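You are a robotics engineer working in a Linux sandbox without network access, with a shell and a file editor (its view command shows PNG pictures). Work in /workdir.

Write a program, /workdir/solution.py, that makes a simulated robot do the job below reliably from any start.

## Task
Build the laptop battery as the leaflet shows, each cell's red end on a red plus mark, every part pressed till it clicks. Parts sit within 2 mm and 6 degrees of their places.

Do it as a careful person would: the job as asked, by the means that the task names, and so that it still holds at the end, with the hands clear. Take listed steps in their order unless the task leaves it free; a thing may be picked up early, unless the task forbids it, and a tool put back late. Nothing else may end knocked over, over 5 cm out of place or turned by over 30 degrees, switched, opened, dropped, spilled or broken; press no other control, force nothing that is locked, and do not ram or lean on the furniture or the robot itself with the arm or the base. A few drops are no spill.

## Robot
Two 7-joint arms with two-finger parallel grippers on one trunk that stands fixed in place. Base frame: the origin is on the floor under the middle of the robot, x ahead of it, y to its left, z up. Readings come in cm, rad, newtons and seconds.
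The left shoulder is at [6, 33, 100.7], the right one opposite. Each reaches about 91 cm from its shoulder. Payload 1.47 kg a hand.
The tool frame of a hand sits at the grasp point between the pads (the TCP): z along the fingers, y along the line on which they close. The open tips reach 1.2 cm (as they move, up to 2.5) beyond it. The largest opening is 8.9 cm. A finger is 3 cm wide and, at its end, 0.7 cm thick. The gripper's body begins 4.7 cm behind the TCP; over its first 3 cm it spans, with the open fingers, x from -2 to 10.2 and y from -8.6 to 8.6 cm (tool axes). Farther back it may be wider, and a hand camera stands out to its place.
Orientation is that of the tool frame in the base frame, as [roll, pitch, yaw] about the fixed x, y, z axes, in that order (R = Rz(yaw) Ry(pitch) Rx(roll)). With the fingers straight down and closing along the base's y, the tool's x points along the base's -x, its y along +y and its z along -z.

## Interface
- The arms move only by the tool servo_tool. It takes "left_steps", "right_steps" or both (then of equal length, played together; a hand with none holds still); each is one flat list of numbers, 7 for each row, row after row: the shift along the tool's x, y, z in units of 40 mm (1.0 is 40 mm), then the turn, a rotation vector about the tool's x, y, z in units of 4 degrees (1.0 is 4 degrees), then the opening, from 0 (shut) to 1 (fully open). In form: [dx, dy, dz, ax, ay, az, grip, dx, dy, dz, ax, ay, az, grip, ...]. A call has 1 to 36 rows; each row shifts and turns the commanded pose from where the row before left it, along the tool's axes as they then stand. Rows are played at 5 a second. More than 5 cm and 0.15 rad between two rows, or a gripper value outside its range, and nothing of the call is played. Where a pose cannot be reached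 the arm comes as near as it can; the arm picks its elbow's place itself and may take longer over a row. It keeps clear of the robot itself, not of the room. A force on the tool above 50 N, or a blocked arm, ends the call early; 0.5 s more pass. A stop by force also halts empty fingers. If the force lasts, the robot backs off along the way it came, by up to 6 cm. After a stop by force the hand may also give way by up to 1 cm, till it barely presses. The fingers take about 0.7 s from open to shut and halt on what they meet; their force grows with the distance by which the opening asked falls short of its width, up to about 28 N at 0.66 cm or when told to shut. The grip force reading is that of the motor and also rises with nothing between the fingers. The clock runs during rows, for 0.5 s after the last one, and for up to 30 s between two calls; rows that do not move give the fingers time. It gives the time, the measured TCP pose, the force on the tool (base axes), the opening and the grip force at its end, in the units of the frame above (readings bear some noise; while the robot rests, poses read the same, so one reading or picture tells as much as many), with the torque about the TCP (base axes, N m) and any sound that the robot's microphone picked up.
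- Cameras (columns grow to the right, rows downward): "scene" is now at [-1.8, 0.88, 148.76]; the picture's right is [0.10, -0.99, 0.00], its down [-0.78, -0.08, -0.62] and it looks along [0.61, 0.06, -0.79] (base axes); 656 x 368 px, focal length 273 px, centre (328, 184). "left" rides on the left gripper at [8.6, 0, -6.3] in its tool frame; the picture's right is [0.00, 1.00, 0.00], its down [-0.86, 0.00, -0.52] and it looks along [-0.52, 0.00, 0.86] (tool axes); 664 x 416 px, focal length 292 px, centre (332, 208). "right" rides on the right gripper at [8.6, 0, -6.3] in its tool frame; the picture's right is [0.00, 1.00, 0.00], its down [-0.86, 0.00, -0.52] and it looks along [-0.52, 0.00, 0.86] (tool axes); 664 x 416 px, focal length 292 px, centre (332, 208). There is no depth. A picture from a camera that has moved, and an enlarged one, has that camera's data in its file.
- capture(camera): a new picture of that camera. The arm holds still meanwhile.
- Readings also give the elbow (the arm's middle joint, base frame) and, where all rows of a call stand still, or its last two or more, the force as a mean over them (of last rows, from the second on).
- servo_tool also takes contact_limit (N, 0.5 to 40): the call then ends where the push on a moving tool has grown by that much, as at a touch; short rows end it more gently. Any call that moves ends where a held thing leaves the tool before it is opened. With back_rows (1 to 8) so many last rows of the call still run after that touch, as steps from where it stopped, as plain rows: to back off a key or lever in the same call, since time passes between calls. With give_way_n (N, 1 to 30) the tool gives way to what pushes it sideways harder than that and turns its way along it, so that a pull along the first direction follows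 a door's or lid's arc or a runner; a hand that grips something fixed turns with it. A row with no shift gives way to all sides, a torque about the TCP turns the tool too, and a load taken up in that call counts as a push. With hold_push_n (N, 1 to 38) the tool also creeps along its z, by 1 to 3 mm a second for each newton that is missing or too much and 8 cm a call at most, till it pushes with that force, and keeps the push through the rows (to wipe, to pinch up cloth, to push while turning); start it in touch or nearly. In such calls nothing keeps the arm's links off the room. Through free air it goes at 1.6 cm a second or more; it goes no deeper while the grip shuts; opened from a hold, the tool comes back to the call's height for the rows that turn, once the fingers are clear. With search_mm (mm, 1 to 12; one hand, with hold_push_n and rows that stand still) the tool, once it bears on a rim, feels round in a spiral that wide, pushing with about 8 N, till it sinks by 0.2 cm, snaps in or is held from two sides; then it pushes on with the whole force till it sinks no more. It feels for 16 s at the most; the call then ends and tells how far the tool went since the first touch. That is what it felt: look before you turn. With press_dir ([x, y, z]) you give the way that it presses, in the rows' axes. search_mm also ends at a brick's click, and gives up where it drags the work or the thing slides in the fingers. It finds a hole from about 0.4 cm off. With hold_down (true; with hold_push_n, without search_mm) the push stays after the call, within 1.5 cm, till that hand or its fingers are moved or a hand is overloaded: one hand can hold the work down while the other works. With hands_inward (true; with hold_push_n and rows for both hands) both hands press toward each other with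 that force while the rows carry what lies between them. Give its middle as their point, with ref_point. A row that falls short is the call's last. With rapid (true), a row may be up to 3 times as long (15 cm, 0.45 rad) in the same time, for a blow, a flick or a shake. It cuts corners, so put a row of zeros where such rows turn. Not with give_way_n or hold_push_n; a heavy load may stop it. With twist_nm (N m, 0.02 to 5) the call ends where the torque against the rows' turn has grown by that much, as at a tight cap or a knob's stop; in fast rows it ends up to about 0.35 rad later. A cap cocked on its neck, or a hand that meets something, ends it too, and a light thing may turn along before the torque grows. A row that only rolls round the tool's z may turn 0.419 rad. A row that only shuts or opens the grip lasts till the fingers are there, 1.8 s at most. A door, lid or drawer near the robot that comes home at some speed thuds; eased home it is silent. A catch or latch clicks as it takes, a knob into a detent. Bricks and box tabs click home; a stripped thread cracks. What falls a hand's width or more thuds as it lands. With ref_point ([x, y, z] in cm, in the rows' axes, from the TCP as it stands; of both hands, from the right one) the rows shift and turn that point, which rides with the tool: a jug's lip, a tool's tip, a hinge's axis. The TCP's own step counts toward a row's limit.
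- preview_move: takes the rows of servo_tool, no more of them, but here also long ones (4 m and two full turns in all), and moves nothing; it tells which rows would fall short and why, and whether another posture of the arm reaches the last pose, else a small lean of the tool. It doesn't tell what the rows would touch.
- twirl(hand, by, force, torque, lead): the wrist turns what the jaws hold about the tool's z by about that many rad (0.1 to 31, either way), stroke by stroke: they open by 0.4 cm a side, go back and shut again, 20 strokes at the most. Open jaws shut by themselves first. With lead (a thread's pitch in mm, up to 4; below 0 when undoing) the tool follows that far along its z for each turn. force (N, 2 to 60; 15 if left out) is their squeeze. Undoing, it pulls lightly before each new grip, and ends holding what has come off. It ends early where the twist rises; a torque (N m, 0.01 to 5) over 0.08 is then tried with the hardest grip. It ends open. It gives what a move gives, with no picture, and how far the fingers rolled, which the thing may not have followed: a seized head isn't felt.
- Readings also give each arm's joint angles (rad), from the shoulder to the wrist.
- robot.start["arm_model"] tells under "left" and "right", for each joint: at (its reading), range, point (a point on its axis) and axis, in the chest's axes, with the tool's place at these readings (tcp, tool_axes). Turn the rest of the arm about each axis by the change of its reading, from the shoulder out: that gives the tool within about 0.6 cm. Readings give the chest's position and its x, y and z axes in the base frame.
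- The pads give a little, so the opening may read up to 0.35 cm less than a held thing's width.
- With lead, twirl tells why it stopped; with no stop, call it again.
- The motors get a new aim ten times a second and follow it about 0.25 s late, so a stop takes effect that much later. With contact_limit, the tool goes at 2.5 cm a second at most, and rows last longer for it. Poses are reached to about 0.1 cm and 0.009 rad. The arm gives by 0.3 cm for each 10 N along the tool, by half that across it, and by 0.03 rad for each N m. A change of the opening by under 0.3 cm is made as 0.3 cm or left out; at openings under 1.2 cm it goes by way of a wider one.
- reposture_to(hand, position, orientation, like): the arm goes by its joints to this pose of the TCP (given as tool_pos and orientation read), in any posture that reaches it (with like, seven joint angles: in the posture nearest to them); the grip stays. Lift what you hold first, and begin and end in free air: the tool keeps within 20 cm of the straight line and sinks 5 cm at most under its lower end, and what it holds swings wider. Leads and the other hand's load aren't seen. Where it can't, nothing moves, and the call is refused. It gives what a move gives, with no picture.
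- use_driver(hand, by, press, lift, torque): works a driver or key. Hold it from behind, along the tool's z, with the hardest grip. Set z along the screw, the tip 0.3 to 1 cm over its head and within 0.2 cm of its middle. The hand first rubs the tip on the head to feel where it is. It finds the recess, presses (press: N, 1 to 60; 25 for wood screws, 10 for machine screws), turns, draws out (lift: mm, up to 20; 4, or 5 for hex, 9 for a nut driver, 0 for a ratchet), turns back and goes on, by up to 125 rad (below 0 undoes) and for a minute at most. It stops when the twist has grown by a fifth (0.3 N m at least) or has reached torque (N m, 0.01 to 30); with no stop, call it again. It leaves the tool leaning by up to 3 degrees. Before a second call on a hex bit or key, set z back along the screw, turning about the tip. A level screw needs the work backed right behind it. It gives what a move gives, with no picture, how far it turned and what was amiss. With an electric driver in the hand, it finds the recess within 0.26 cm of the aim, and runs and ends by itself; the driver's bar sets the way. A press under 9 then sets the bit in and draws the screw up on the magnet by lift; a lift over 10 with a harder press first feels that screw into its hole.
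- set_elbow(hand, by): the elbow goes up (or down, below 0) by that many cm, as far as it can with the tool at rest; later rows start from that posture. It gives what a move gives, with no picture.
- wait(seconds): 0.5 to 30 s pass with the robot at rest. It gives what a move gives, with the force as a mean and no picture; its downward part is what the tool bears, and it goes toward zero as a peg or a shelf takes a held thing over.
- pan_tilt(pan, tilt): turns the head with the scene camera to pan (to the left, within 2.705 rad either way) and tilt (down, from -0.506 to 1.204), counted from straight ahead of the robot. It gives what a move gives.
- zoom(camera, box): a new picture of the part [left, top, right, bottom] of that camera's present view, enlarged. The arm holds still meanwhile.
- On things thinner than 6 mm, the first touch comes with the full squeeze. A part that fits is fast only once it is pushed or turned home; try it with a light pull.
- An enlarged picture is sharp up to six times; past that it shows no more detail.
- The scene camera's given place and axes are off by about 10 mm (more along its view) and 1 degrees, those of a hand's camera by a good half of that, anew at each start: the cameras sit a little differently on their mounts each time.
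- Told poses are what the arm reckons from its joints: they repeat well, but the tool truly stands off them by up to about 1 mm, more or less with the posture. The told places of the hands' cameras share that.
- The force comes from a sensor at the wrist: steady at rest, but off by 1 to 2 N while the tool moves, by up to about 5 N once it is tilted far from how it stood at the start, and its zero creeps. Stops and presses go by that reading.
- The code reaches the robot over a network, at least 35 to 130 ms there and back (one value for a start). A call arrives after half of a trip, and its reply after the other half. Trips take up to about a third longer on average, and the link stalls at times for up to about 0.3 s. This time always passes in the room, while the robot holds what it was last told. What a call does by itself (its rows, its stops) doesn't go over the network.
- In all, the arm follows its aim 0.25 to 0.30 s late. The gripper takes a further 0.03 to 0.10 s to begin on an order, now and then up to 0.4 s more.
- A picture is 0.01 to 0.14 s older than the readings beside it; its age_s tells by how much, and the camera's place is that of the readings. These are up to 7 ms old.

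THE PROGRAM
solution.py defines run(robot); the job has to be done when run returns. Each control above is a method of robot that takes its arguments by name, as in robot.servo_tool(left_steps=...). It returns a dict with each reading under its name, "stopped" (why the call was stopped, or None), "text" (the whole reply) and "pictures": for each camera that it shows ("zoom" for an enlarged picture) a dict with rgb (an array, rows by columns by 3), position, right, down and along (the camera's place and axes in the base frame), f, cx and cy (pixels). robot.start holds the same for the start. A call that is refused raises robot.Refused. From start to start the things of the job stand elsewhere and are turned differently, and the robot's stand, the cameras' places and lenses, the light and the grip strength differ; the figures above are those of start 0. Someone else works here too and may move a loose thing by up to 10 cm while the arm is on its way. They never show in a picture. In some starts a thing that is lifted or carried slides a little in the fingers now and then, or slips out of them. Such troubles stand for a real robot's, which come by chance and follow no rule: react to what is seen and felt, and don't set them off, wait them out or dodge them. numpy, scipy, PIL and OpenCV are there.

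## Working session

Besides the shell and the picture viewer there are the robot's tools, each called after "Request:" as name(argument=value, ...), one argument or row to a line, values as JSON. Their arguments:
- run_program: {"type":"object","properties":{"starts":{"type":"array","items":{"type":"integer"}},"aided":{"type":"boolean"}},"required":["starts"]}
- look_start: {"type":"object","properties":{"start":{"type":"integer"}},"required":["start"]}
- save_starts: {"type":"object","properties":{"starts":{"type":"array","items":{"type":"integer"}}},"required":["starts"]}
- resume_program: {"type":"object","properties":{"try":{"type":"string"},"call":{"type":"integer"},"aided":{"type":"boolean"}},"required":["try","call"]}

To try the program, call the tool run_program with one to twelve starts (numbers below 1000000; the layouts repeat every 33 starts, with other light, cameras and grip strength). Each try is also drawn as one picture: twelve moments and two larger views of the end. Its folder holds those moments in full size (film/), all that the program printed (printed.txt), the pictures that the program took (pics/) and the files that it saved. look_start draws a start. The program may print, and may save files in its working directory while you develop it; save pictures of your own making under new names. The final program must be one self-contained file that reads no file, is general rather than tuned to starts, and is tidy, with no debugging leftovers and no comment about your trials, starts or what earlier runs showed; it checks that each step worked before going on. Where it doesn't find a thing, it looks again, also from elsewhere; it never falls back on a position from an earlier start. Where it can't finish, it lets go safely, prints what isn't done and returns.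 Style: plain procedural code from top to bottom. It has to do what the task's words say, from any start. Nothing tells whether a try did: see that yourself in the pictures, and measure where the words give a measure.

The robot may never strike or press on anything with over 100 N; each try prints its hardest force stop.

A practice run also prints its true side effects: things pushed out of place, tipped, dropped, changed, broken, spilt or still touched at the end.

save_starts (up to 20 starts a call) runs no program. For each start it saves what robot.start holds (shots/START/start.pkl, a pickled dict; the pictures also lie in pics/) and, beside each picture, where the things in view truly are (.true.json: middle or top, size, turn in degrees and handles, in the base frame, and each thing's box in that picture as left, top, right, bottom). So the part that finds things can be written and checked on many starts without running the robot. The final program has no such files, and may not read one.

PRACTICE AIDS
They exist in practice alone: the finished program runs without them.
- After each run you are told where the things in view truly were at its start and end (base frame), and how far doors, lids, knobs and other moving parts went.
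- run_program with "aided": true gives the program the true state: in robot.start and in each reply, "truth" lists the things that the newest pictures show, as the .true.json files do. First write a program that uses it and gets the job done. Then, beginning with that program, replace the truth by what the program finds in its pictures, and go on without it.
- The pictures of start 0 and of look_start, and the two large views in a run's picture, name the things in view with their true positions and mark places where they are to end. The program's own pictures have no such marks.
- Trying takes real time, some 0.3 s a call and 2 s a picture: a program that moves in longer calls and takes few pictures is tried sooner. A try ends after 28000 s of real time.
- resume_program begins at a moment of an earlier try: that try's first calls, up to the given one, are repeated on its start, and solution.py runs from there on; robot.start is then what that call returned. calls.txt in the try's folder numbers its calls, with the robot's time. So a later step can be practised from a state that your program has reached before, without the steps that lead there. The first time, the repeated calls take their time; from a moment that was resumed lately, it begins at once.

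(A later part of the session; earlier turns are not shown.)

```bash
cd /workdir; cat src/c_cam.py src/d_travel.py src/e_cal.py src/collect.py
```

```text
# ---------------------------------------------------------------- pictures

def tip_reach(opening):
    """How far the finger tips stand beyond the tool's origin at this opening."""
    return float(np.interp(opening, (0, 1.6, 2.2, 3.1, 4.5, 6.7, 8.9), (2.48, 2.53, 2.53, 2.5, 2.38, 1.96, 1.24)))


def told_camera(picture):
    axes = np.stack([picture["right"], picture["down"], picture["along"]], axis=1)
    return pose(picture["position"], Rotation.from_matrix(axes).as_matrix())


def project(view, points):
    local = apply(inverse(view["camera"]), points)
    return local[..., :2] / np.maximum(local[..., 2:], 0.5) * view["f"] + view["centre"]


def sample(image, pixels, outside=0):
    pixels = (pixels - 0.5).astype(np.float32)
    return cv2.remap(image, pixels[..., 0], pixels[..., 1], cv2.INTER_LINEAR, borderValue=outside)


def finger_mask(view, opening):
    """1 where the fingers and their links leave the picture free."""
    free = np.ones(view["rgb"].shape[:2], np.uint8)
    tip, gap = tip_reach(opening), opening / 2
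    for side in (-1, 1):
        plate = grid((-1.68, 1.68), (gap - 0.08, gap + 0.75), (tip + 0.06, tip - 4.2))
        back = grid((-1.0, 1.0), (gap, gap + 1.4), (tip - 0.8, tip - 4.2))
        links = np.vstack([grid((-1.7, 1.7), (gap - 0.08, gap + 1.7), (tip - 3.9,)),
                           grid((-1.7, 1.7), (0.3, gap + 5.5), (tip - 7.0,))])
        for shape in (plate, back, links):
            pixels = project(view, apply(view["tool"], shape * (1, side, 1)))
            cv2.fillConvexPoly(free, cv2.convexHull(np.round(pixels - 0.5).astype(np.int32)), 0)
    return free


def photograph(robot, hand, points=None):
    """A picture from the hand, enlarged round the given points, with its camera's true pose."""
    servo(robot, hand, aim[hand])
    whole = robot.start["pictures"][hand]
    if points is None:
        picture = take_readings(robot.capture(camera=hand))["pictures"][hand]
    else:
        size = np.array(whole["rgb"].shape[1::-1], float)
        pixels = project({"camera": aim[hand] @ mount[hand] @ lens[hand], "f": whole["f"],
                          "centre": (whole["cx"], whole["cy"])}, points)
        half = size / 2 * np.clip((np.ptp(pixels, axis=0) / size).max(), 0.2, 0.98)
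        middle = np.clip((pixels.min(axis=0) + pixels.max(axis=0)) / 2, half, size - half)
        box = np.r_[middle - half, middle + half].tolist()
        picture = take_readings(robot.zoom(camera=hand, box=box))["pictures"]["zoom"]
    told = told_camera(picture)
    view = {"rgb": picture["rgb"].astype(np.float32) / white[hand], "f": picture["f"],
            "centre": (picture["cx"], picture["cy"]), "told": told, "hand": hand,
            "camera": told @ lens[hand], "tool": told @ inverse(mount[hand])}
    view["free"] = finger_mask(view, now[hand + "_opening"])
    return view


def top_view(view, frame, span, cell):
    """The picture laid out on the frame's xy plane: colours, validity and each pixel's xy."""
    xs, ys = (np.arange(low + cell / 2, high, cell) for low, high in (span[:2], span[2:]))
    xy = np.stack(np.meshgrid(xs, ys), axis=-1)
    pixels = project(view, apply(frame, np.dstack([xy, np.zeros(xy.shape[:2])])))
    shrink = cell * view["f"] / abs(view["camera"][2, 3] - frame[2, 3])
    image = sample(cv2.GaussianBlur(view["rgb"], (0, 0), max(0.4, 0.4 * shrink)), pixels)
    return image, sample(view["free"].astype(np.float32), pixels) > 0.99, xy


def blobs(mask, cell, least, most):
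    """The connected patches of the mask with an area between least and most (cm2)."""
    count, labels, stats, _ = cv2.connectedComponentsWithStats(mask.astype(np.uint8))
    return [labels == k for k in range(1, count) if least < stats[k, cv2.CC_STAT_AREA] * cell ** 2 < most]


def morph(mask, operation, size, cell):
    pixels = 2 * int(size / cell / 2) + 1
    kernel = cv2.getStructuringElement(cv2.MORPH_ELLIPSE, (pixels, pixels))
    return cv2.morphologyEx(mask.astype(np.uint8), operation, kernel) > 0


def is_red(image):
    red, green, blue = np.moveaxis(image, -1, 0)
    return (red > 1.6 * green + 0.03) & (red > 1.6 * blue + 0.03)


def travel(robot, hand, goal):
    joints = posture(hand, goal)
    return joints is not None and reposture(robot, hand, goal, joints)


def park(robot, hand):
    side = 1 if hand == "left" else -1
    goal = pose(arms[hand]["point"][0] + (30, 2 * side, -2)) @ tool_turn(0)
    if np.linalg.norm(aim[hand] - goal) > 0.01 and not travel(robot, hand, goal):
        raise RuntimeError(f"the {hand} arm cannot be drawn back")


def camera_over(hand, target, distance, turn):
    """The tool pose, so turned, from which the camera looks at the target from that far."""
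    return pose(target - apply(turn @ mount[hand], (0, 0, distance))) @ turn


def look_down(robot, hand, target, height, yaws):
    """Brings the camera straight over the target, with the first yaw that the arm can take."""
    for pitch in (CAMERA_PITCH, 18.0):
        for yaw in yaws:
            turn = tool_turn(yaw, pitch)
            goal = pose(target + (0, 0, height) - apply(turn, mount[hand][:3, 3])) @ turn
            if travel(robot, hand, goal):
                return True
    return False


# ---------------------------------------------------------------- tray and camera calibration

def spot_tray(view, height):
    """The tray's rough pose from its six red squares, or None."""
    cell, frame = 0.1, pose((*view["camera"][:2, 3], height + TRAY_FLOOR))
    image, valid, xy = top_view(view, frame, (-35, 35, -35, 35), cell)
    squares = blobs(morph(is_red(image) & valid, cv2.MORPH_CLOSE, 0.4, cell), cell, 0.3, 2.2)
    spots = np.array([xy[square].mean(axis=0) @ (1, 1j) for square in squares])
    marks = PLUS_MARKS[:, :2] @ (1, 1j)
    best, found = 0.0, None
    for first, last in itertools.permutations(spots, 2):
        scale = (last - first) / (marks[2] - marks[0])
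        if not 0.8 < abs(scale) < 1.25:
            continue
        origin = first - scale * marks[0]
        matches = np.sum(np.abs((origin + scale * marks)[:, None] - spots).min(axis=1) < 0.7)
        if matches < 5:
            continue
        guess = frame @ pose((origin.real, origin.imag, -TRAY_FLOOR)) @ turned("z", np.degrees(np.angle(scale)))
        ends = apply(guess, grid((13.2 * abs(scale), -8.5 * abs(scale)), (-0.4, 0.4), (TRAY_FLOOR,)))
        shade = sample(view["rgb"], project(view, ends)[None]).mean(axis=(0, 2))
        score = matches + shade[:2].mean() - shade[2:].mean()
        if score > best:
            best, found = score, guess
    return found


def plus_pixels(view, guess):
    """The middles of the white crosses that show clearly: (mark's number, pixel)."""
    cell = 0.025
    arm = np.abs(np.arange(-0.5 + cell / 2, 0.5, cell))
    bar = (arm[:, None] < 0.36) & (arm[None, :] < 0.085)
    cross = cv2.GaussianBlur((bar | bar.T).astype(np.float32), (0, 0), 1.5)
    found = []
    for number, mark in enumerate(PLUS_MARKS):
        frame = guess @ pose(mark)
        image, valid, _ = top_view(view, frame, (-1.1, 1.1, -1.1, 1.1), cell)
        match = cv2.matchTemplate(np.ascontiguousarray(image[..., 1]), cross, cv2.TM_CCOEFF_NORMED)
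        if valid.all() and match.max() > 0.85:
            weight = np.maximum(match - match.max() + 0.05, 0)
            row, column = [(weight * index).sum() / weight.sum() for index in np.indices(match.shape)]
            offset = (np.array([column, row]) - (len(match) - 1) / 2) * cell
            found.append((number, project(view, apply(frame, (*offset, 0)))))
    return found


def solve_camera(hand, sightings, height=None):
    """Fits the camera's mounting error and the tray's pose to the crosses seen."""
    guess = tray[hand]

    def tray_of(values):
        return guess @ nudge(np.r_[values[6:9], 0, 0, values[9]])

    def misses(values):
        marks = apply(tray_of(values), PLUS_MARKS)
        rows = [0.01 * values[:3], values[3:6]]
        for view, number, pixel in sightings:
            camera = view["told"] @ nudge(values[:6])
            miss = project({**view, "camera": camera}, marks[number]) - pixel
            rows.append(miss * 25 / view["f"])
        if height is not None:
            rows.append([5 * (tray_of(values)[2, 3] - height)])
        return np.concatenate(rows)

    solution = least_squares(misses, np.zeros(10), loss="soft_l1", f_scale=0.05)
    lens[hand], tray[hand] = nudge(solution.x[:6]), tray_of(solution.x)
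    return np.median(np.abs(solution.fun))


def find_tray(robot, hand):
    """Looks over the bench ahead until the tray shows."""
    for x, y in ((55, 0), (55, 15), (55, -15), (68, 0), (45, 0)):
        if look_down(robot, hand, np.array([x, y, ROUGH_BENCH_HEIGHT]), 34, (0, 30, -30)):
            view = photograph(robot, hand)
            view["rgb"] /= np.percentile(view["rgb"][view["free"] > 0], 80, axis=0)
            found = spot_tray(view, ROUGH_BENCH_HEIGHT)
            if found is not None:
                return found
    raise RuntimeError("the tray was not found")


def calibrate(robot, hand):
    """Learns the camera's true mounting, the colour cast and the tray's pose for this hand."""
    along = heading(tray[hand][:3, 0])
    middle = apply(tray[hand], PLUS_MARKS.mean(axis=0))
    outward = heading(middle - arms[hand]["point"][0])
    sightings, mounts = [], []
    for yaw, pitch, shift in ((90, CAMERA_PITCH, 0), (90, CAMERA_PITCH, 11), (90, CAMERA_PITCH, -11),
                              (180, 5, 0), (-90, 5, 7), (-90, 5, -7), (0, 20, 0)):
        target = middle + shift * tray[hand][:3, 0]
        leans = [turned("zyz", [outward, -lean, -outward]) for lean in (0, 8, 16, 24)]
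        goals = [camera_over(hand, target, 26, lean @ tool_turn(along + yaw, pitch)) for lean in leans]
        if not any(travel(robot, hand, goal) for goal in goals):
            continue
        view = photograph(robot, hand, apply(tray[hand], corners((15, 6, 0.1))))
        mounts.append(inverse(read_tool(hand)) @ view["told"])
        if not sightings:
            image, valid, xy = top_view(view, tray[hand], (-16, 16, -7, 7), 0.1)
            pale = valid & (image.mean(axis=2) > np.percentile(image.mean(axis=2)[valid], 70))
            colour = np.median(image[pale], axis=0)
            white[hand] = white[hand] * colour
            view["rgb"] /= colour
        guess = spot_tray(view, tray[hand][2, 3])
        if guess is not None and guess[:3, 0] @ tray[hand][:3, 0] > 0.9:
            sightings += [(view, number, pixel) for number, pixel in plus_pixels(view, guess)]
    if len(sightings) < 14 or solve_camera(hand, sightings) > 0.06:
        raise RuntimeError(f"the {hand} camera could not be calibrated on the tray")
    mean = np.mean(mounts, axis=0)
    mount[hand] = pose(mean[:3, 3], Rotation.from_matrix(mean[:3, :3]).as_matrix())

    # A touch on the tray's floor ties the heights seen to the finger tips.
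    set_jaws(robot, hand, 0.0)
    for x in (0.0, 6.9, -6.9):
        for flip in (0, 180):
            floor = raised(tray[hand], TRAY_FLOOR + tip_reach(0)) @ pose((x, 0, 0)) @ tool_turn(flip)
            if travel(robot, hand, raised(floor, 4)):
                servo(robot, hand, raised(floor, 1.2))
                touched = feel(robot, hand, raised(floor, -1.0))
                height = read_tool(hand)[2, 3] - tip_reach(0) - TRAY_FLOOR
                servo(robot, hand, raised(floor, 5))
                if touched and abs(height - tray[hand][2, 3]) < 0.6:
                    solve_camera(hand, sightings, height)
                    set_jaws(robot, hand, FULL_OPENING)
                    return
    raise RuntimeError(f"the {hand} hand did not feel the tray's floor")


def prepare(robot):
    for store in (now, sounds, arms, world):
        store.clear()
    take_readings(robot.start)
    load_arms(robot.start)
    for hand in HANDS:
        aim[hand], jaws[hand] = read_tool(hand), FULL_OPENING
        mount[hand] = inverse(aim[hand]) @ told_camera(robot.start["pictures"][hand])
        lens[hand], white[hand] = np.eye(4), np.full(3, 160, np.float32)
    for hand in HANDS:
        park(robot, hand)
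    tray["left"] = find_tray(robot, "left")
    calibrate(robot, "left")
    park(robot, "left")
    tray["right"] = tray["left"]
    calibrate(robot, "right")


import pickle
def run(robot):
    truth={}
    log=[]
    orig=photograph
    def ph(robot,hand,points=None,tag=None):
        v=orig(robot,hand,points)
        for t in now.get('truth',[]):
            if 'size' in t: truth[(t['name'],round(t['centre'][0]),round(t['centre'][1]))]=t
        log.append({**v,'rgb':np.round(v['rgb']*white[hand]).astype(np.uint8),'white':white[hand].copy(),'tag':tag,'truth':now.get('truth'),'opening':now[hand+'_opening']})
        return v
    globals()['photograph']=ph
    so=solve_camera
    def sc(hand,s,height=None):
        r=so(hand,s,height); print(hand,len(s),'res %.3f'%r,'lens',np.round(lens[hand][:3,3],2),np.round(Rotation.from_matrix(lens[hand][:3,:3]).as_rotvec(degrees=True),2),'tray',np.round(tray[hand][:3,3],2),round(heading(tray[hand][:3,0]),2),height); return r
    globals()['solve_camera']=sc
    try:
        prepare(robot)
        print([t['centre'] for t in truth.values() if 'shell' in t['name']],np.round(mount['left'][:3,3],2),np.round(mount['right'][:3,3],2),white)
        for hand,sg in (('right',1),('left',-1)):
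            T=tray[hand]
            for y in (-14,6):
                ok=look_down(robot,hand,apply(T,(sg*19,y,0)),32,(0,20,-20,180,160,200))
                if ok: ph(robot,hand,tag='survey')
                else: print('no survey',hand,y)
            ncell=0
            for t in list(truth.values()):
                kind=t['name'].split()[-1]
                if kind not in HALF or 'work' in t['name']: continue
                c=np.array(t['centre']); lx=apply(inverse(T),c)[0]
                if (lx>0.5)!=(sg>0): continue
                if kind=='cell':
                    ncell+=1
                    if ncell>1 and t['tilt']==9: continue
                out=heading(c-arms[hand]['point'][0])
                yaws=[out+d for d in (0,45,-45,90,-90,135,-135)] if kind not in('lid','board') else (0,180,30,-30)
                if not look_down(robot,hand,c,20 if kind!='lid' else 25,yaws): print('no look',t); continue
                P=pose(c)@turned('z',t['yaw'])
                ph(robot,hand,apply(P,corners(np.array(HALF[kind])+(3,3,0))),tag=('top',t))
                set_jaws(robot,hand,3.2)
                done=False
                for lean in (0,10,20,30):
                    for flip in (0,180):
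                        if done: break
                        R=turned('zyz',[out,-lean,-out])@tool_turn(t['yaw']+flip)
                        if c[0]>T[0,3]+8 and R[0,0]>0.3: continue
                        done=travel(robot,hand,pose(c)@R@pose((0,0,-7)))
                if done: ph(robot,hand,apply(P,corners(np.array(HALF[kind])+(1.5,1.5,0))),tag=('pre',t))
                servo(robot,hand,aim[hand]@pose((0,0,-3)))
                set_jaws(robot,hand,FULL_OPENING)
            park(robot,hand)
    finally:
        pickle.dump(dict(log=log,tray=tray,lens=lens,mount=mount,white=white,truth=list(truth.values()),arms=arms),open('log.pkl','wb'))
```

Request:
run_program(
  starts=[0,2,6,7,8,13,17],
  aided=true,
)

```text
start 0: the program ran to its end; ended at 177 s after 137 calls; force stops 0; side effects: none; picture: runs/010_start0/film.png
truly, at the start (base frame, cm): control board middle [52.0, 4.0, 75.9], turned -90.0 degrees; yellow contact block middle [56.2, -26.8, 75.6], turned 136.0 degrees; battery cell middle [51.9, 22.2, 75.7], turned 70.0 degrees; battery cell middle [74.9, -20.5, 75.7], turned 92.0 degrees; battery cell middle [52.1, 32.3, 75.7], turned -114.0 degrees; battery cell middle [46.7, -19.8, 75.7], turned -59.0 degrees; battery cell middle [43.8, 15.2, 75.7], turned -130.0 degrees; battery cell middle [69.8, -22.6, 75.7], turned -72.0 degrees; battery lid middle [71.7, 2.0, 75.9], turned -90.0 degrees; grey battery foot middle [61.7, 23.3, 75.3], turned 30.0 degrees; grey battery foot middle [58.7, -16.6, 75.3], turned 72.0 degrees
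truly, at the end (base frame, cm): control board middle [52.0, 4.0, 75.9], turned -90.0 degrees; yellow contact block middle [56.2, -26.8, 75.6], turned 136.0 degrees; battery cell middle [51.9, 22.2, 75.7], turned 70.0 degrees; battery cell middle [74.9, -20.5, 75.7], turned 92.0 degrees; battery cell middle [52.1, 32.3, 75.7], turned -114.0 degrees; battery cell middle [46.7, -19.8, 75.7], turned -59.0 degrees; battery cell middle [43.8, 15.2, 75.7], turned -130.0 degrees; battery cell middle [69.8, -22.6, 75.7], turned -72.0 degrees; battery lid middle [71.7, 2.0, 75.9], turned -90.0 degrees; grey battery foot middle [61.7, 23.3, 75.3], turned 30.0 degrees; grey battery foot middle [58.7, -16.6, 75.3], turned 72.0 degrees
left 40 res 0.008 lens [0.45 0.15 1.31] [-0.47 -0.14 -0.81] tray [61.64  2.   74.67] -89.98 None
left 40 res 0.009 lens [0.45 0.15 1.28] [-0.47 -0.14 -0.81] tray [61.63  2.   74.7 ] -89.98 74.7
right 41 res 0.004 lens [ 0.21  0.4  -0.03] [0.07 0.57 0.11] tray [61.56  1.97 74.88] -90.02 None
right 41 res 0.009 lens [0.2  0.37 0.08] [0.08 0.58 0.11] tray [61.58  1.97 74.77] -90.01 74.77
[[61.5, 2.0, 75.6]] [ 8.6  -0.02 -6.21] [ 8.61 -0.   -6.31] {'left': array([136.36778, 141.63123, 143.8245 ], dtype=float32), 'right': array([146.36105, 137.02084, 130.59846], dtype=float32)}

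start 2: the program ran to its end; ended at 187 s after 137 calls; force stops 0; side effects: none; picture: runs/010_start2/film.png
truly, at the start (base frame, cm): control board middle [52.0, -1.0, 75.9], turned -90.0 degrees; yellow contact block middle [48.3, -5.0, 75.6], turned -17.0 degrees; battery cell middle [49.2, 13.5, 75.7], turned -178.0 degrees; battery cell middle [67.4, -32.3, 75.7], turned 86.0 degrees; battery cell middle [67.7, 11.5, 75.7], turned 18.0 degrees; battery cell middle [43.3, -14.0, 75.7], turned -142.0 degrees; battery cell middle [49.7, 23.6, 75.7], turned 61.0 degrees; battery cell middle [53.4, -22.4, 75.7], turned 103.0 degrees; battery lid middle [71.7, -3.0, 75.9], turned -90.0 degrees; grey battery foot middle [65.7, 30.4, 75.3], turned 95.0 degrees; grey battery foot middle [50.7, -11.6, 75.3], turned 179.0 degrees; battery work board middle [59.5, -3.0, 74.7], turned -90.0 degrees; battery shell middle [61.5, -3.0, 75.6], turned -90.0 degrees
truly, at the end (base frame, cm): control board middle [52.0, -1.0, 75.9], turned -90.0 degrees; yellow contact block middle [48.3, -5.0, 75.6], turned -17.0 degrees; battery cell middle [49.2, 13.5, 75.7], turned -178.0 degrees; battery cell middle [67.4, -32.3, 75.7], turned 86.0 degrees; battery cell middle [67.7, 11.5, 75.7], turned 18.0 degrees; battery cell middle [43.3, -14.0, 75.7], turned -142.0 degrees; battery cell middle [49.7, 23.6, 75.7], turned 61.0 degrees; battery cell middle [53.4, -22.4, 75.7], turned 103.0 degrees; battery lid middle [71.7, -3.0, 75.9], turned -90.0 degrees; grey battery foot middle [65.7, 30.4, 75.3], turned 95.0 degrees; grey battery foot middle [50.7, -11.6, 75.3], turned 179.0 degrees
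left 40 res 0.009 lens [-0.1   0.38  0.83] [ 0.06 -0.48  0.84] tray [61.57 -3.12 74.69] -89.94 None
left 40 res 0.010 lens [-0.11  0.41  0.78] [ 0.08 -0.48  0.85] tray [61.56 -3.12 74.75] -89.95 74.75
right 38 res 0.005 lens [ 0.    0.13 -0.73] [-0.24 -0.23 -0.37] tray [61.58 -3.01 74.87] -90.02 None
right 38 res 0.011 lens [ 0.02  0.11 -0.59] [-0.22 -0.25 -0.36] tray [61.6  -3.02 74.73] -90.03 74.73
[[61.5, -3.0, 75.6]] [ 8.59  0.02 -6.22] [ 8.63 -0.   -6.3 ] {'left': array([163.68762, 162.41943, 156.9943 ], dtype=float32), 'right': array([165.10797, 167.89351, 161.42474], dtype=float32)}

start 6: the program ran to its end; ended at 217 s after 155 calls; force stops 0; side effects: none; picture: runs/010_start6/film.png
truly, at the start (base frame, cm): control board middle [52.0, -1.0, 75.9], turned -90.0 degrees; yellow contact block middle [46.2, -8.4, 75.6], turned -107.0 degrees; battery cell middle [80.5, 20.3, 74.9], turned 97.0 degrees; battery cell middle [69.7, -26.8, 75.7], turned 6.0 degrees; battery cell middle [46.8, 0.7, 75.7], turned -92.0 degrees; battery cell middle [46.0, -14.5, 75.7], turned 44.0 degrees; battery cell middle [52.7, 29.5, 75.7], turned 135.0 degrees; battery cell middle [53.4, -27.4, 75.7], turned 95.0 degrees; battery lid middle [71.7, -3.0, 75.9], turned -90.0 degrees; grey battery foot middle [55.1, 9.3, 75.3], turned 175.0 degrees; grey battery foot middle [55.6, -8.8, 75.3], turned -70.0 degrees; battery work board middle [59.5, -3.0, 74.7], turned -90.0 degrees; battery shell middle [61.5, -3.0, 75.6], turned -90.0 degrees
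truly, at the end (base frame, cm): control board middle [52.0, -1.0, 75.9], turned -90.0 degrees; yellow contact block middle [46.2, -8.4, 75.6], turned -107.0 degrees; battery cell middle [80.5, 20.3, 74.9], turned 97.0 degrees; battery cell middle [69.7, -26.9, 75.7], turned 6.0 degrees; battery cell middle [46.9, 0.7, 75.7], turned -92.0 degrees; battery cell middle [46.1, -14.6, 75.7], turned 44.0 degrees; battery cell middle [52.8, 29.6, 75.7], turned 135.0 degrees; battery cell middle [53.6, -27.4, 75.7], turned 95.0 degrees; battery lid middle [71.7, -3.0, 75.9], turned -90.0 degrees; grey battery foot middle [55.1, 9.3, 75.3], turned 175.0 degrees; grey battery foot middle [55.6, -8.8, 75.3], turned -70.0 degrees
left 40 res 0.008 lens [ 0.01 -0.12 -0.72] [ 0.33  0.32 -0.44] tray [61.56 -2.98 74.83] -90.04 None
left 40 res 0.009 lens [ 0.01 -0.14 -0.66] [ 0.33  0.32 -0.45] tray [61.57 -2.99 74.76] -90.03 74.76
right 40 res 0.007 lens [0.05 0.41 0.12] [-0.48  0.12  0.58] tray [61.48 -2.95 74.84] -90.03 None
right 40 res 0.008 lens [0.05 0.39 0.22] [-0.48  0.11  0.58] tray [61.5  -2.96 74.74] -90.03 74.74
[[61.5, -3.0, 75.6]] [ 8.6   0.01 -6.2 ] [ 8.62  0.   -6.33] {'left': array([175.18568, 173.4514 , 174.541  ], dtype=float32), 'right': array([189.02966, 178.24121, 174.8695 ], dtype=float32)}

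start 7: the program ran to its end; ended at 181 s after 137 calls; force stops 0; side effects: none; picture: runs/010_start7/film.png
truly, at the start (base frame, cm): control board middle [57.0, -1.0, 75.9], turned -90.0 degrees; yellow contact block middle [66.5, -18.7, 75.6], turned 17.0 degrees; battery cell middle [51.5, 11.7, 75.7], turned -126.0 degrees; battery cell middle [73.4, -19.6, 75.7], turned -175.0 degrees; battery cell middle [76.3, 27.8, 75.7], turned -80.0 degrees; battery cell middle [73.1, -30.0, 75.7], turned 42.0 degrees; battery cell middle [63.0, 15.0, 75.7], turned 41.0 degrees; battery cell middle [58.5, -30.6, 75.7], turned 103.0 degrees; battery lid middle [76.7, -3.0, 75.9], turned -90.0 degrees; grey battery foot middle [76.1, 12.1, 75.3], turned 131.0 degrees; grey battery foot middle [47.5, -15.1, 75.2], turned 118.0 degrees; battery work board middle [64.5, -3.0, 74.7], turned -90.0 degrees; battery shell middle [66.5, -3.0, 75.6], turned -90.0 degrees
truly, at the end (base frame, cm): control board middle [57.0, -1.0, 75.9], turned -90.0 degrees; yellow contact block middle [66.5, -18.7, 75.6], turned 17.0 degrees; battery cell middle [51.5, 11.7, 75.7], turned -126.0 degrees; battery cell middle [73.4, -19.6, 75.7], turned -175.0 degrees; battery cell middle [76.3, 27.8, 75.7], turned -80.0 degrees; battery cell middle [73.1, -30.0, 75.7], turned 42.0 degrees; battery cell middle [63.0, 15.0, 75.7], turned 41.0 degrees; battery cell middle [58.5, -30.6, 75.7], turned 103.0 degrees; battery lid middle [76.7, -3.0, 75.9], turned -90.0 degrees; grey battery foot middle [76.1, 12.1, 75.3], turned 131.0 degrees; grey battery foot middle [47.5, -15.1, 75.2], turned 118.0 degrees
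left 24 res 0.006 lens [0.77 0.1  2.16] [ 0.02 -0.32  0.1 ] tray [66.48 -2.91 74.6 ] -89.81 None
left 24 res 0.008 lens [0.75 0.11 2.04] [-0.05 -0.3   0.17] tray [66.46 -2.9  74.73] -89.89 74.73
right 40 res 0.005 lens [0.16 0.12 0.08] [ 0.22  0.29 -0.1 ] tray [66.59 -3.03 74.82] -89.94 None
right 40 res 0.005 lens [0.17 0.12 0.13] [ 0.24  0.28 -0.1 ] tray [66.6  -3.03 74.76] -89.94 74.76
[[66.5, -3.0, 75.6]] [ 8.58 -0.01 -6.23] [ 8.63  0.01 -6.3 ] {'left': array([154.44595, 158.61835, 154.6622 ], dtype=float32), 'right': array([162.96922, 166.08025, 162.9599 ], dtype=float32)}

start 8: the program ran to its end; ended at 190 s after 146 calls; force stops 0; side effects: none; picture: runs/010_start8/film.png
truly, at the start (base frame, cm): control board middle [52.0, -1.0, 75.9], turned -90.0 degrees; yellow contact block middle [42.3, -11.6, 75.4], turned -156.0 degrees; battery cell middle [47.8, 2.2, 75.7], turned 94.0 degrees; battery cell middle [45.4, -21.0, 75.7], turned -176.0 degrees; battery cell middle [68.2, 22.6, 75.7], turned 40.0 degrees; battery cell middle [61.1, -30.4, 75.7], turned -174.0 degrees; battery cell middle [55.5, 25.6, 75.7], turned 31.0 degrees; battery cell middle [48.2, -25.3, 75.7], turned -1.0 degrees; battery lid middle [71.3, -9.7, 75.9], turned 81.0 degrees; grey battery foot middle [73.4, 5.7, 75.3], turned 160.0 degrees; grey battery foot middle [73.1, -30.2, 75.3], turned 105.0 degrees; battery work board middle [59.5, -3.0, 74.7], turned -90.0 degrees; battery shell middle [61.5, -3.0, 75.6], turned -90.0 degrees
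truly, at the end (base frame, cm): control board middle [52.0, -1.0, 75.9], turned -90.0 degrees; yellow contact block middle [42.3, -11.6, 75.4], turned -156.0 degrees; battery cell middle [47.8, 2.2, 75.7], turned 94.0 degrees; battery cell middle [45.4, -21.0, 75.7], turned -176.0 degrees; battery cell middle [68.2, 22.6, 75.7], turned 40.0 degrees; battery cell middle [61.1, -30.4, 75.7], turned -174.0 degrees; battery cell middle [55.5, 25.6, 75.7], turned 31.0 degrees; battery cell middle [48.2, -25.3, 75.7], turned -1.0 degrees; battery lid middle [71.3, -9.7, 75.9], turned 81.0 degrees; grey battery foot middle [73.4, 5.7, 75.3], turned 160.0 degrees; grey battery foot middle [73.1, -30.2, 75.3], turned 105.0 degrees
left 40 res 0.005 lens [ 0.77  0.3  -1.1 ] [-0.23  0.22  0.31] tray [61.5  -2.96 74.68] -89.97 None
left 40 res 0.006 lens [ 0.77  0.31 -1.16] [-0.23  0.22  0.31] tray [61.49 -2.95 74.74] -89.98 74.74
right 42 res 0.011 lens [-0.51  0.21 -0.2 ] [ 0.26 -0.31  0.5 ] tray [61.59 -3.04 74.87] -90.1 None
right 42 res 0.012 lens [-0.5   0.22 -0.23] [ 0.27 -0.32  0.5 ] tray [61.59 -3.04 74.9 ] -90.11 74.9
[[61.5, -3.0, 75.6]] [ 8.59  0.01 -6.25] [ 8.61  0.01 -6.3 ] {'left': array([158.89212, 156.92119, 146.15256], dtype=float32), 'right': array([153.6479 , 153.9223 , 145.23059], dtype=float32)}

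start 13: the program ran to its end; ended at 191 s after 146 calls; force stops 0; side effects: none; picture: runs/010_start13/film.png
truly, at the start (base frame, cm): control board middle [57.0, 9.0, 75.9], turned -90.0 degrees; yellow contact block middle [47.6, -6.8, 75.5], turned 151.0 degrees; battery cell middle [49.3, 18.6, 75.7], turned 113.0 degrees; battery cell middle [60.5, -21.6, 75.7], turned -77.0 degrees; battery cell middle [68.6, 29.0, 75.7], turned -63.0 degrees; battery cell middle [79.4, -15.2, 75.7], turned 29.0 degrees; battery cell middle [57.6, 31.1, 75.7], turned -84.0 degrees; battery cell middle [75.1, -22.5, 75.7], turned 124.0 degrees; battery lid middle [76.7, 7.0, 75.9], turned -90.0 degrees; grey battery foot middle [71.5, 21.4, 75.3], turned 151.0 degrees; grey battery foot middle [50.4, -12.0, 75.3], turned 79.0 degrees; battery work board middle [64.5, 7.0, 74.7], turned -90.0 degrees; battery shell middle [66.5, 7.0, 75.6], turned -90.0 degrees
truly, at the end (base frame, cm): control board middle [57.0, 9.0, 75.9], turned -90.0 degrees; yellow contact block middle [47.6, -6.8, 75.5], turned 151.0 degrees; battery cell middle [49.3, 18.6, 75.7], turned 113.0 degrees; battery cell middle [60.5, -21.6, 75.7], turned -77.0 degrees; battery cell middle [68.6, 29.0, 75.7], turned -63.0 degrees; battery cell middle [79.4, -15.2, 75.7], turned 29.0 degrees; battery cell middle [57.6, 31.1, 75.7], turned -84.0 degrees; battery cell middle [75.1, -22.5, 75.7], turned 124.0 degrees; battery lid middle [76.7, 7.0, 75.9], turned -90.0 degrees; grey battery foot middle [71.5, 21.4, 75.3], turned 151.0 degrees; grey battery foot middle [50.4, -12.0, 75.3], turned 79.0 degrees
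left 39 res 0.010 lens [-0.09 -0.32 -1.05] [-0.15 -0.42  0.46] tray [66.58  7.18 74.72] -89.93 None
left 39 res 0.011 lens [-0.09 -0.3  -1.1 ] [-0.15 -0.42  0.46] tray [66.57  7.18 74.77] -89.93 74.77
right 39 res 0.006 lens [ 0.15 -0.15  0.1 ] [0.02 0.42 0.31] tray [66.59  6.98 74.73] -89.97 None
right 39 res 0.006 lens [ 0.15 -0.14  0.07] [0.01 0.43 0.3 ] tray [66.58  6.98 74.77] -89.96 74.77
[[66.5, 7.0, 75.6]] [ 8.57 -0.01 -6.24] [ 8.62  0.01 -6.32] {'left': array([160.15277, 156.86789, 144.78111], dtype=float32), 'right': array([129.69928, 135.89159, 131.40973], dtype=float32)}

start 17: the program ran to its end; ended at 179 s after 137 calls; force stops 0; side effects: none; picture: runs/010_start17/film.png
truly, at the start (base frame, cm): control board middle [47.0, 9.0, 75.9], turned -90.0 degrees; yellow contact block middle [69.1, -12.4, 75.6], turned -89.0 degrees; battery cell middle [62.7, 39.7, 75.7], turned -28.0 degrees; battery cell middle [60.6, -21.4, 75.7], turned 79.0 degrees; battery cell middle [68.3, 24.9, 75.7], turned 170.0 degrees; battery cell middle [69.8, -18.4, 75.7], turned 126.0 degrees; battery cell middle [39.4, 20.3, 75.7], turned -101.0 degrees; battery cell middle [41.0, -16.9, 75.7], turned -117.0 degrees; battery lid middle [66.7, 7.0, 75.9], turned -90.0 degrees; grey battery foot middle [65.2, 32.7, 75.3], turned -44.0 degrees; grey battery foot middle [37.4, -8.0, 75.1], turned -9.0 degrees; battery work board middle [54.5, 7.0, 74.7], turned -90.0 degrees; battery shell middle [56.5, 7.0, 75.6], turned -90.0 degrees
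truly, at the end (base frame, cm): control board middle [47.0, 9.0, 75.9], turned -90.0 degrees; yellow contact block middle [69.1, -12.4, 75.6], turned -90.0 degrees; battery cell middle [62.7, 39.7, 75.7], turned -29.0 degrees; battery cell middle [60.6, -21.4, 75.7], turned 79.0 degrees; battery cell middle [68.3, 24.9, 75.7], turned 170.0 degrees; battery cell middle [69.8, -18.4, 75.7], turned 126.0 degrees; battery cell middle [39.4, 20.3, 75.7], turned -101.0 degrees; battery cell middle [41.0, -16.9, 75.7], turned -117.0 degrees; battery lid middle [66.7, 7.0, 75.9], turned -90.0 degrees; grey battery foot middle [65.2, 32.7, 75.3], turned -44.0 degrees; grey battery foot middle [37.4, -8.0, 75.1], turned -9.0 degrees; battery work board middle [54.5, 7.0, 74.7], turned -90.0 degrees; battery shell middle [56.5, 7.0, 75.6], turned -90.0 degrees
left 40 res 0.007 lens [-0.2  -0.39 -1.12] [ 0.03 -0.57  0.01] tray [56.51  7.   74.76] -90.04 None
left 40 res 0.007 lens [-0.2  -0.38 -1.15] [ 0.02 -0.56  0.01] tray [56.5   7.01 74.8 ] -90.04 74.8
right 40 res 0.007 lens [-0.   -0.15 -0.12] [ 0.47  0.39 -0.29] tray [56.65  7.   74.88] -89.97 None
right 40 res 0.007 lens [ 0.   -0.16 -0.05] [ 0.49  0.38 -0.29] tray [56.66  6.99 74.81] -89.97 74.81
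[[56.5, 7.0, 75.6]] [ 8.58 -0.01 -6.22] [ 8.63  0.02 -6.3 ] {'left': array([124.49905, 125.09205, 123.16107], dtype=float32), 'right': array([158.58409, 160.98329, 158.75368], dtype=float32)}
```

```bash
cd /workdir; cat dev/mont.py; cat > dev/ds.py <<'EOF'
import pickle, numpy as np, glob, sys, cv2
sys.path.insert(0,'/workdir/dev')
def build(*names):
    g={}
    src=''.join(open('/workdir/src/%s.py'%n).read() for n in names)
    exec(compile(src,'sol','exec'),g)
    return g
def load(run,g):
    d=pickle.load(open('/workdir/runs/%s/log.pkl'%run,'rb'))
    for k in ('tray','lens','mount','white','arms'):
        g[k].clear(); g[k].update(d[k])
    for v in d['log']:
        v['raw']=v['rgb']; v['rgb']=v['rgb'].astype(np.float32)/d['white'][v['hand']]
    return d
def u8(img,gain=190,gamma=1.0):
    return np.clip((np.maximum(img,0)**gamma)*gain,0,255).astype(np.uint8)
def save(name,img):
    cv2.imwrite('/workdir/pics/'+name,img[...,::-1])
RUNS=['009_start5']+['010_start%d'%s for s in (0,2,6,7,8,13,17)]
EOF
python3 - <<'EOF'
import sys; sys.path.insert(0,'/workdir/dev')
from ds import *
g=build('a_head','b_arm','c_cam')
rows=[]
for r in ('010_start6','010_start8'):
    d=load(r,g)
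    vs=[v for v in d['log'] if v['tag']=='survey']
    print(len(vs))
    rows+=[np.hstack([u8(v['rgb']) for v in vs[:2]]),np.hstack([u8(v['rgb']) for v in vs[2:]])]
save('m.png',np.vstack(rows))
EOF
```

```text
import sys,cv2,numpy as np,glob
def mont(files,cols,out,scale=1.0,rot=False,gamma=1.0):
    ims=[]
    for f in files:
        im=cv2.imread(f) if isinstance(f,str) else f
        if rot: im=im[::-1,::-1]
        if gamma!=1: im=(255*(im/255.)**gamma).astype(np.uint8)
        ims.append(cv2.resize(im,None,fx=scale,fy=scale,interpolation=cv2.INTER_AREA if scale<1 else cv2.INTER_CUBIC))
    H=max(i.shape[0] for i in ims);W=max(i.shape[1] for i in ims)
    rows=(len(ims)+cols-1)//cols
    o=np.zeros((rows*H,cols*W,3),np.uint8)
    for k,im in enumerate(ims): o[k//cols*H:k//cols*H+im.shape[0],k%cols*W:k%cols*W+im.shape[1]]=im
    cv2.imwrite(out,o)
if __name__=='__main__':
    run,cols,scale,rot,gamma=sys.argv[1],int(sys.argv[2]),float(sys.argv[3]),int(sys.argv[4]),float(sys.argv[5])
    d=glob.glob(f'/workdir/runs/{run}*')[0]
    files=[glob.glob(f'{d}/pics/{int(n):03d}_*.png')[0] for n in sys.argv[6:]]
    mont(files,cols,'/workdir/pics/m.png',scale,rot,gamma)
4
4
```

View /workdir/pics/m.png

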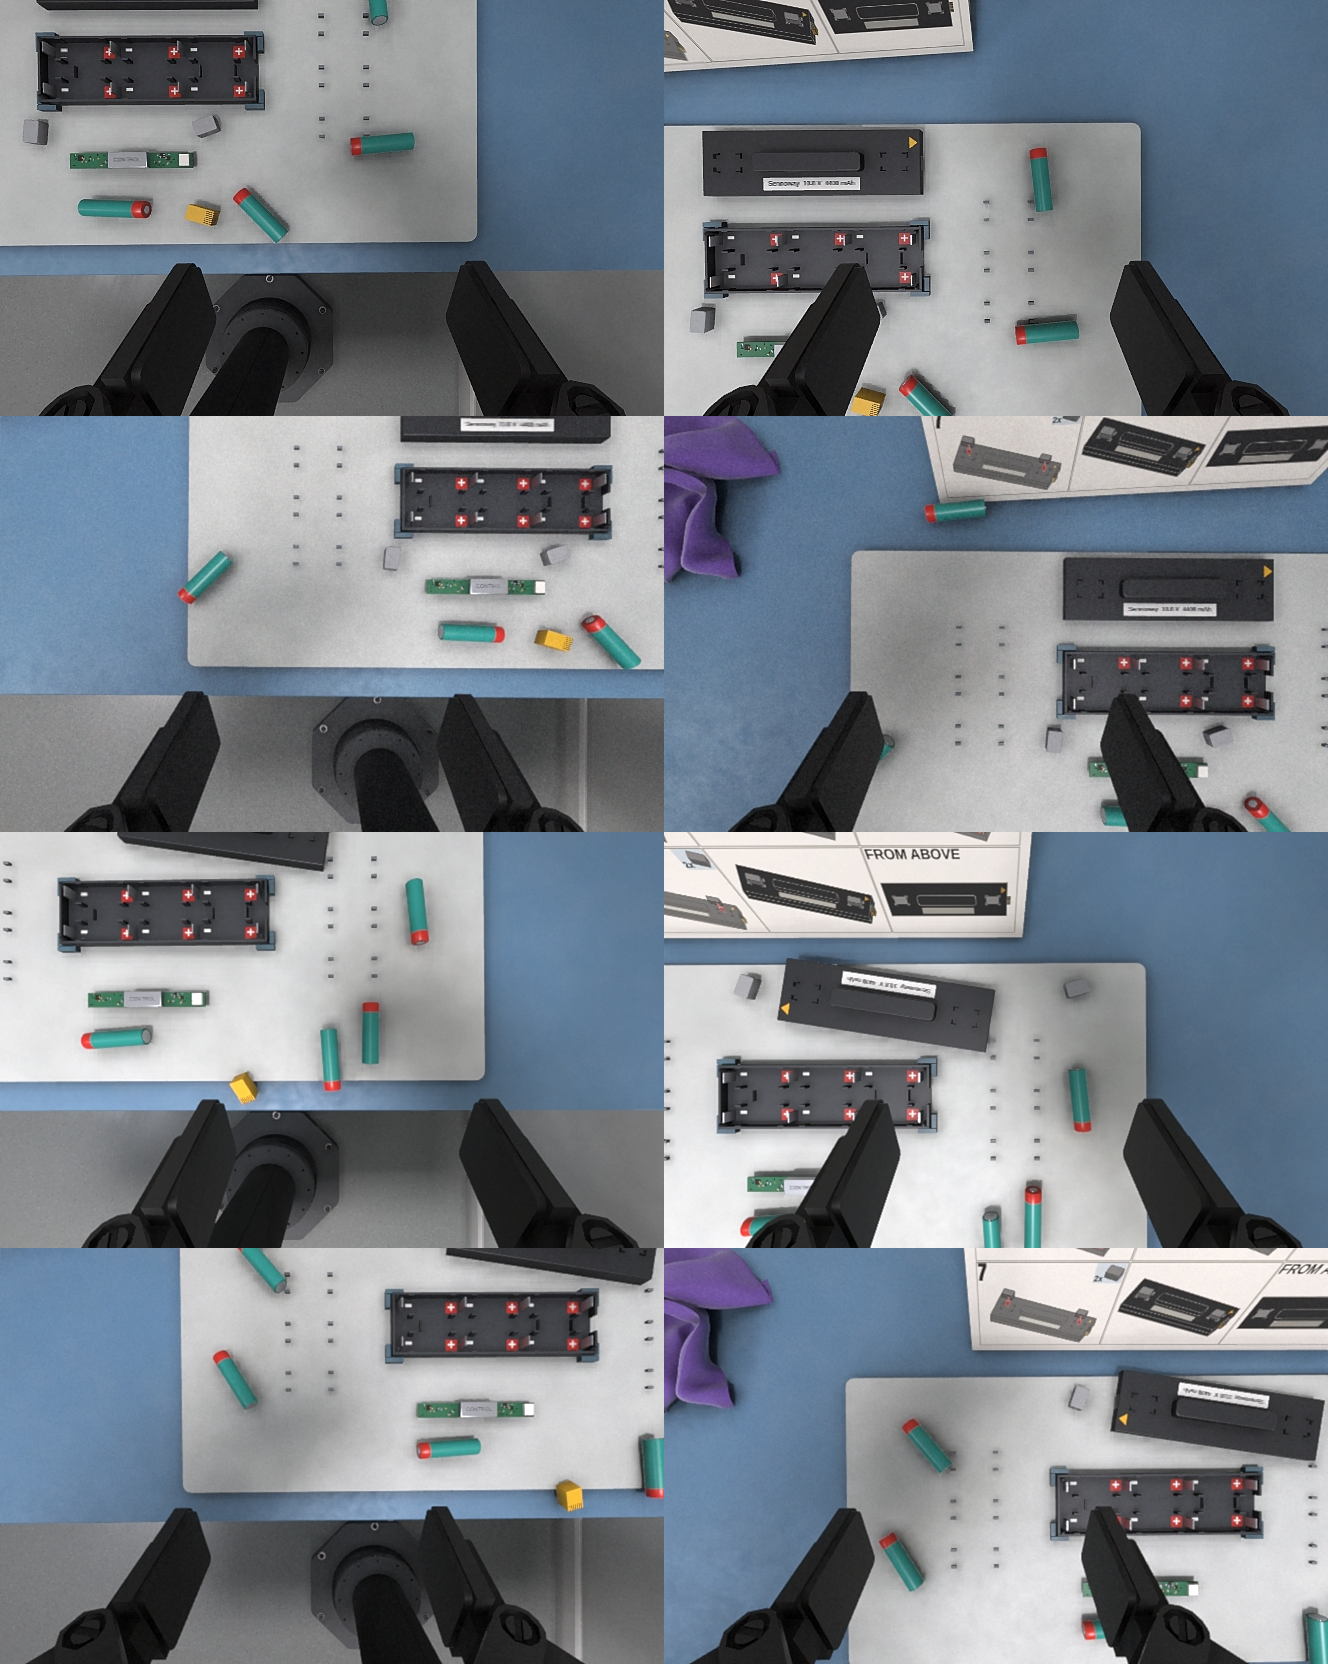

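```bash
cd /workdir; python3 - <<'EOF'
import sys; sys.path.insert(0,'/workdir/dev')
from ds import *
g=build('a_head','b_arm','c_cam')
ims=[]
for r in RUNS:
    d=load(r,g)
    for v in d['log']:
        if isinstance(v['tag'],tuple):
            t=v['tag'][1]; k=t['name'].split()[-1]
            if k=='block' or (k=='foot' and t['tilt']>5):
                im=cv2.resize(u8(v['rgb']),(332,208),interpolation=cv2.INTER_AREA)
                cv2.putText(im,'%s %s %s tilt %s'%(r[4:],v['tag'][0],k,t['tilt']),(2,14),0,0.45,(255,0,0),1)
                ims.append(im)
while len(ims)%4: ims.append(ims[0]*0)
save('m.png',np.vstack([np.hstack(ims[i:i+4]) for i in range(0,len(ims),4)]))
print(t)
EOF
```

```text
{'name': 'grey battery foot', 'centre': [65.2, 32.7, 75.3], 'size': [2.4, 1.6, 1.1], 'yaw': -44.0, 'tilt': 0, 'foot_top_z': [74.8, 75.9]}
```

View /workdir/pics/m.png

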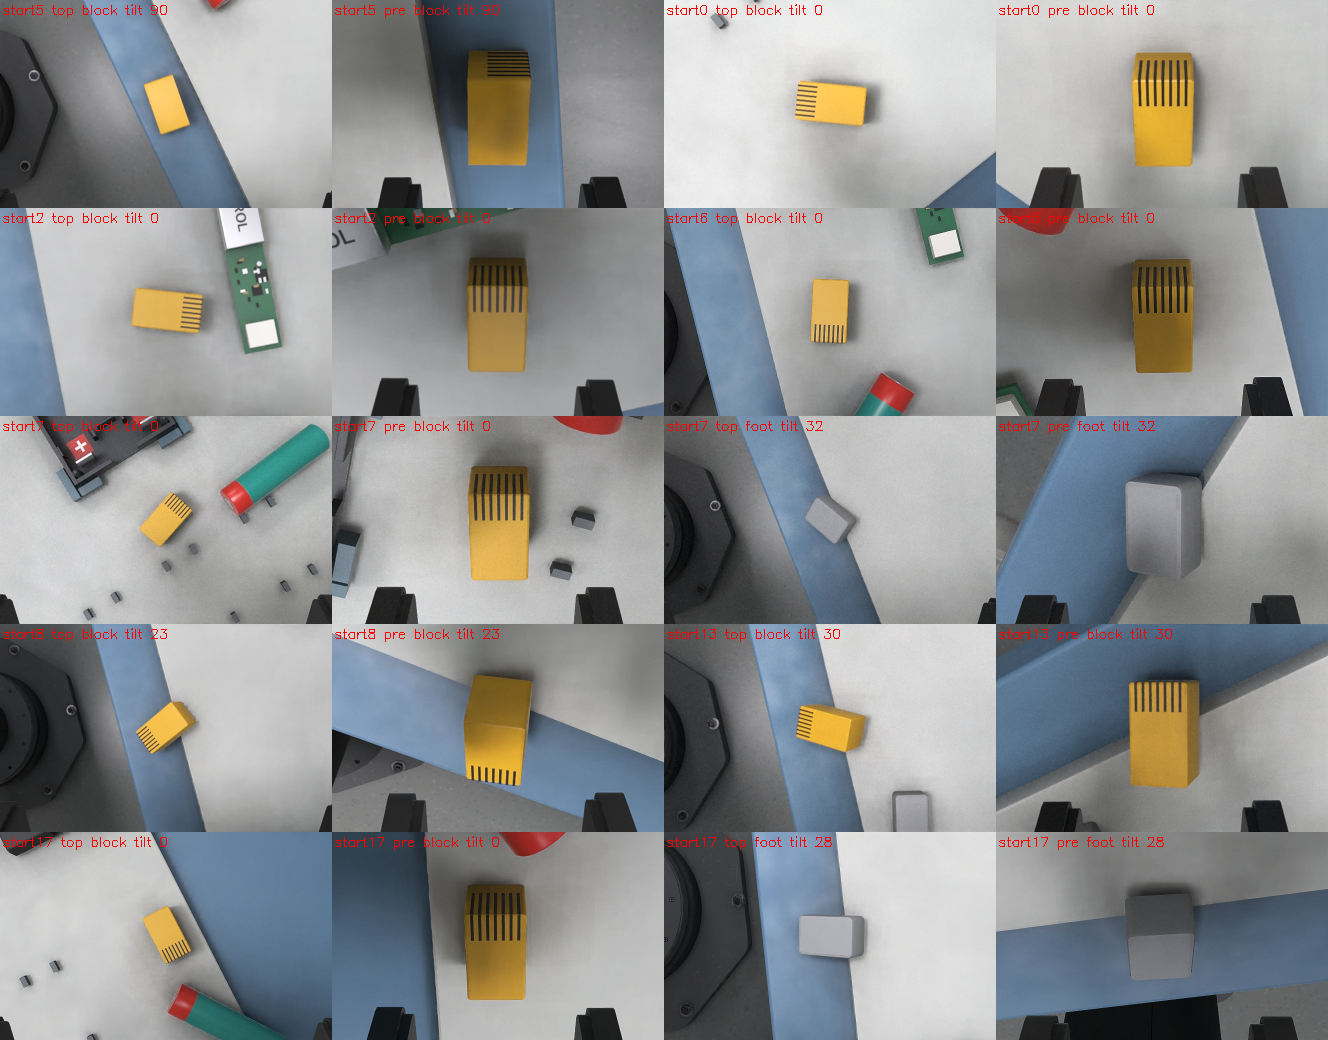

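```bash
cd /workdir; python3 - <<'EOF'
import sys; sys.path.insert(0,'/workdir/dev')
from ds import *
g=build('a_head','b_arm','c_cam')
ims=[]
for r in RUNS[:6]:
    d=load(r,g)
    vs=[v for v in d['log'] if v['tag']=='survey']
    v=vs[0 if r[-1] in '056' else 3]
    s=cv2.GaussianBlur(v['rgb'],(0,0),1.5)
    b=np.log(s[...,2]+.03)-np.log(s[...,:2].mean(2)+.03)
    ims.append(np.hstack([u8(v['rgb']),np.repeat(np.clip(128+b*1200,0,255).astype(np.uint8)[...,None],3,2)])[:290])
save('m.png',np.vstack(ims))
EOF
```

```text
(no output)
```

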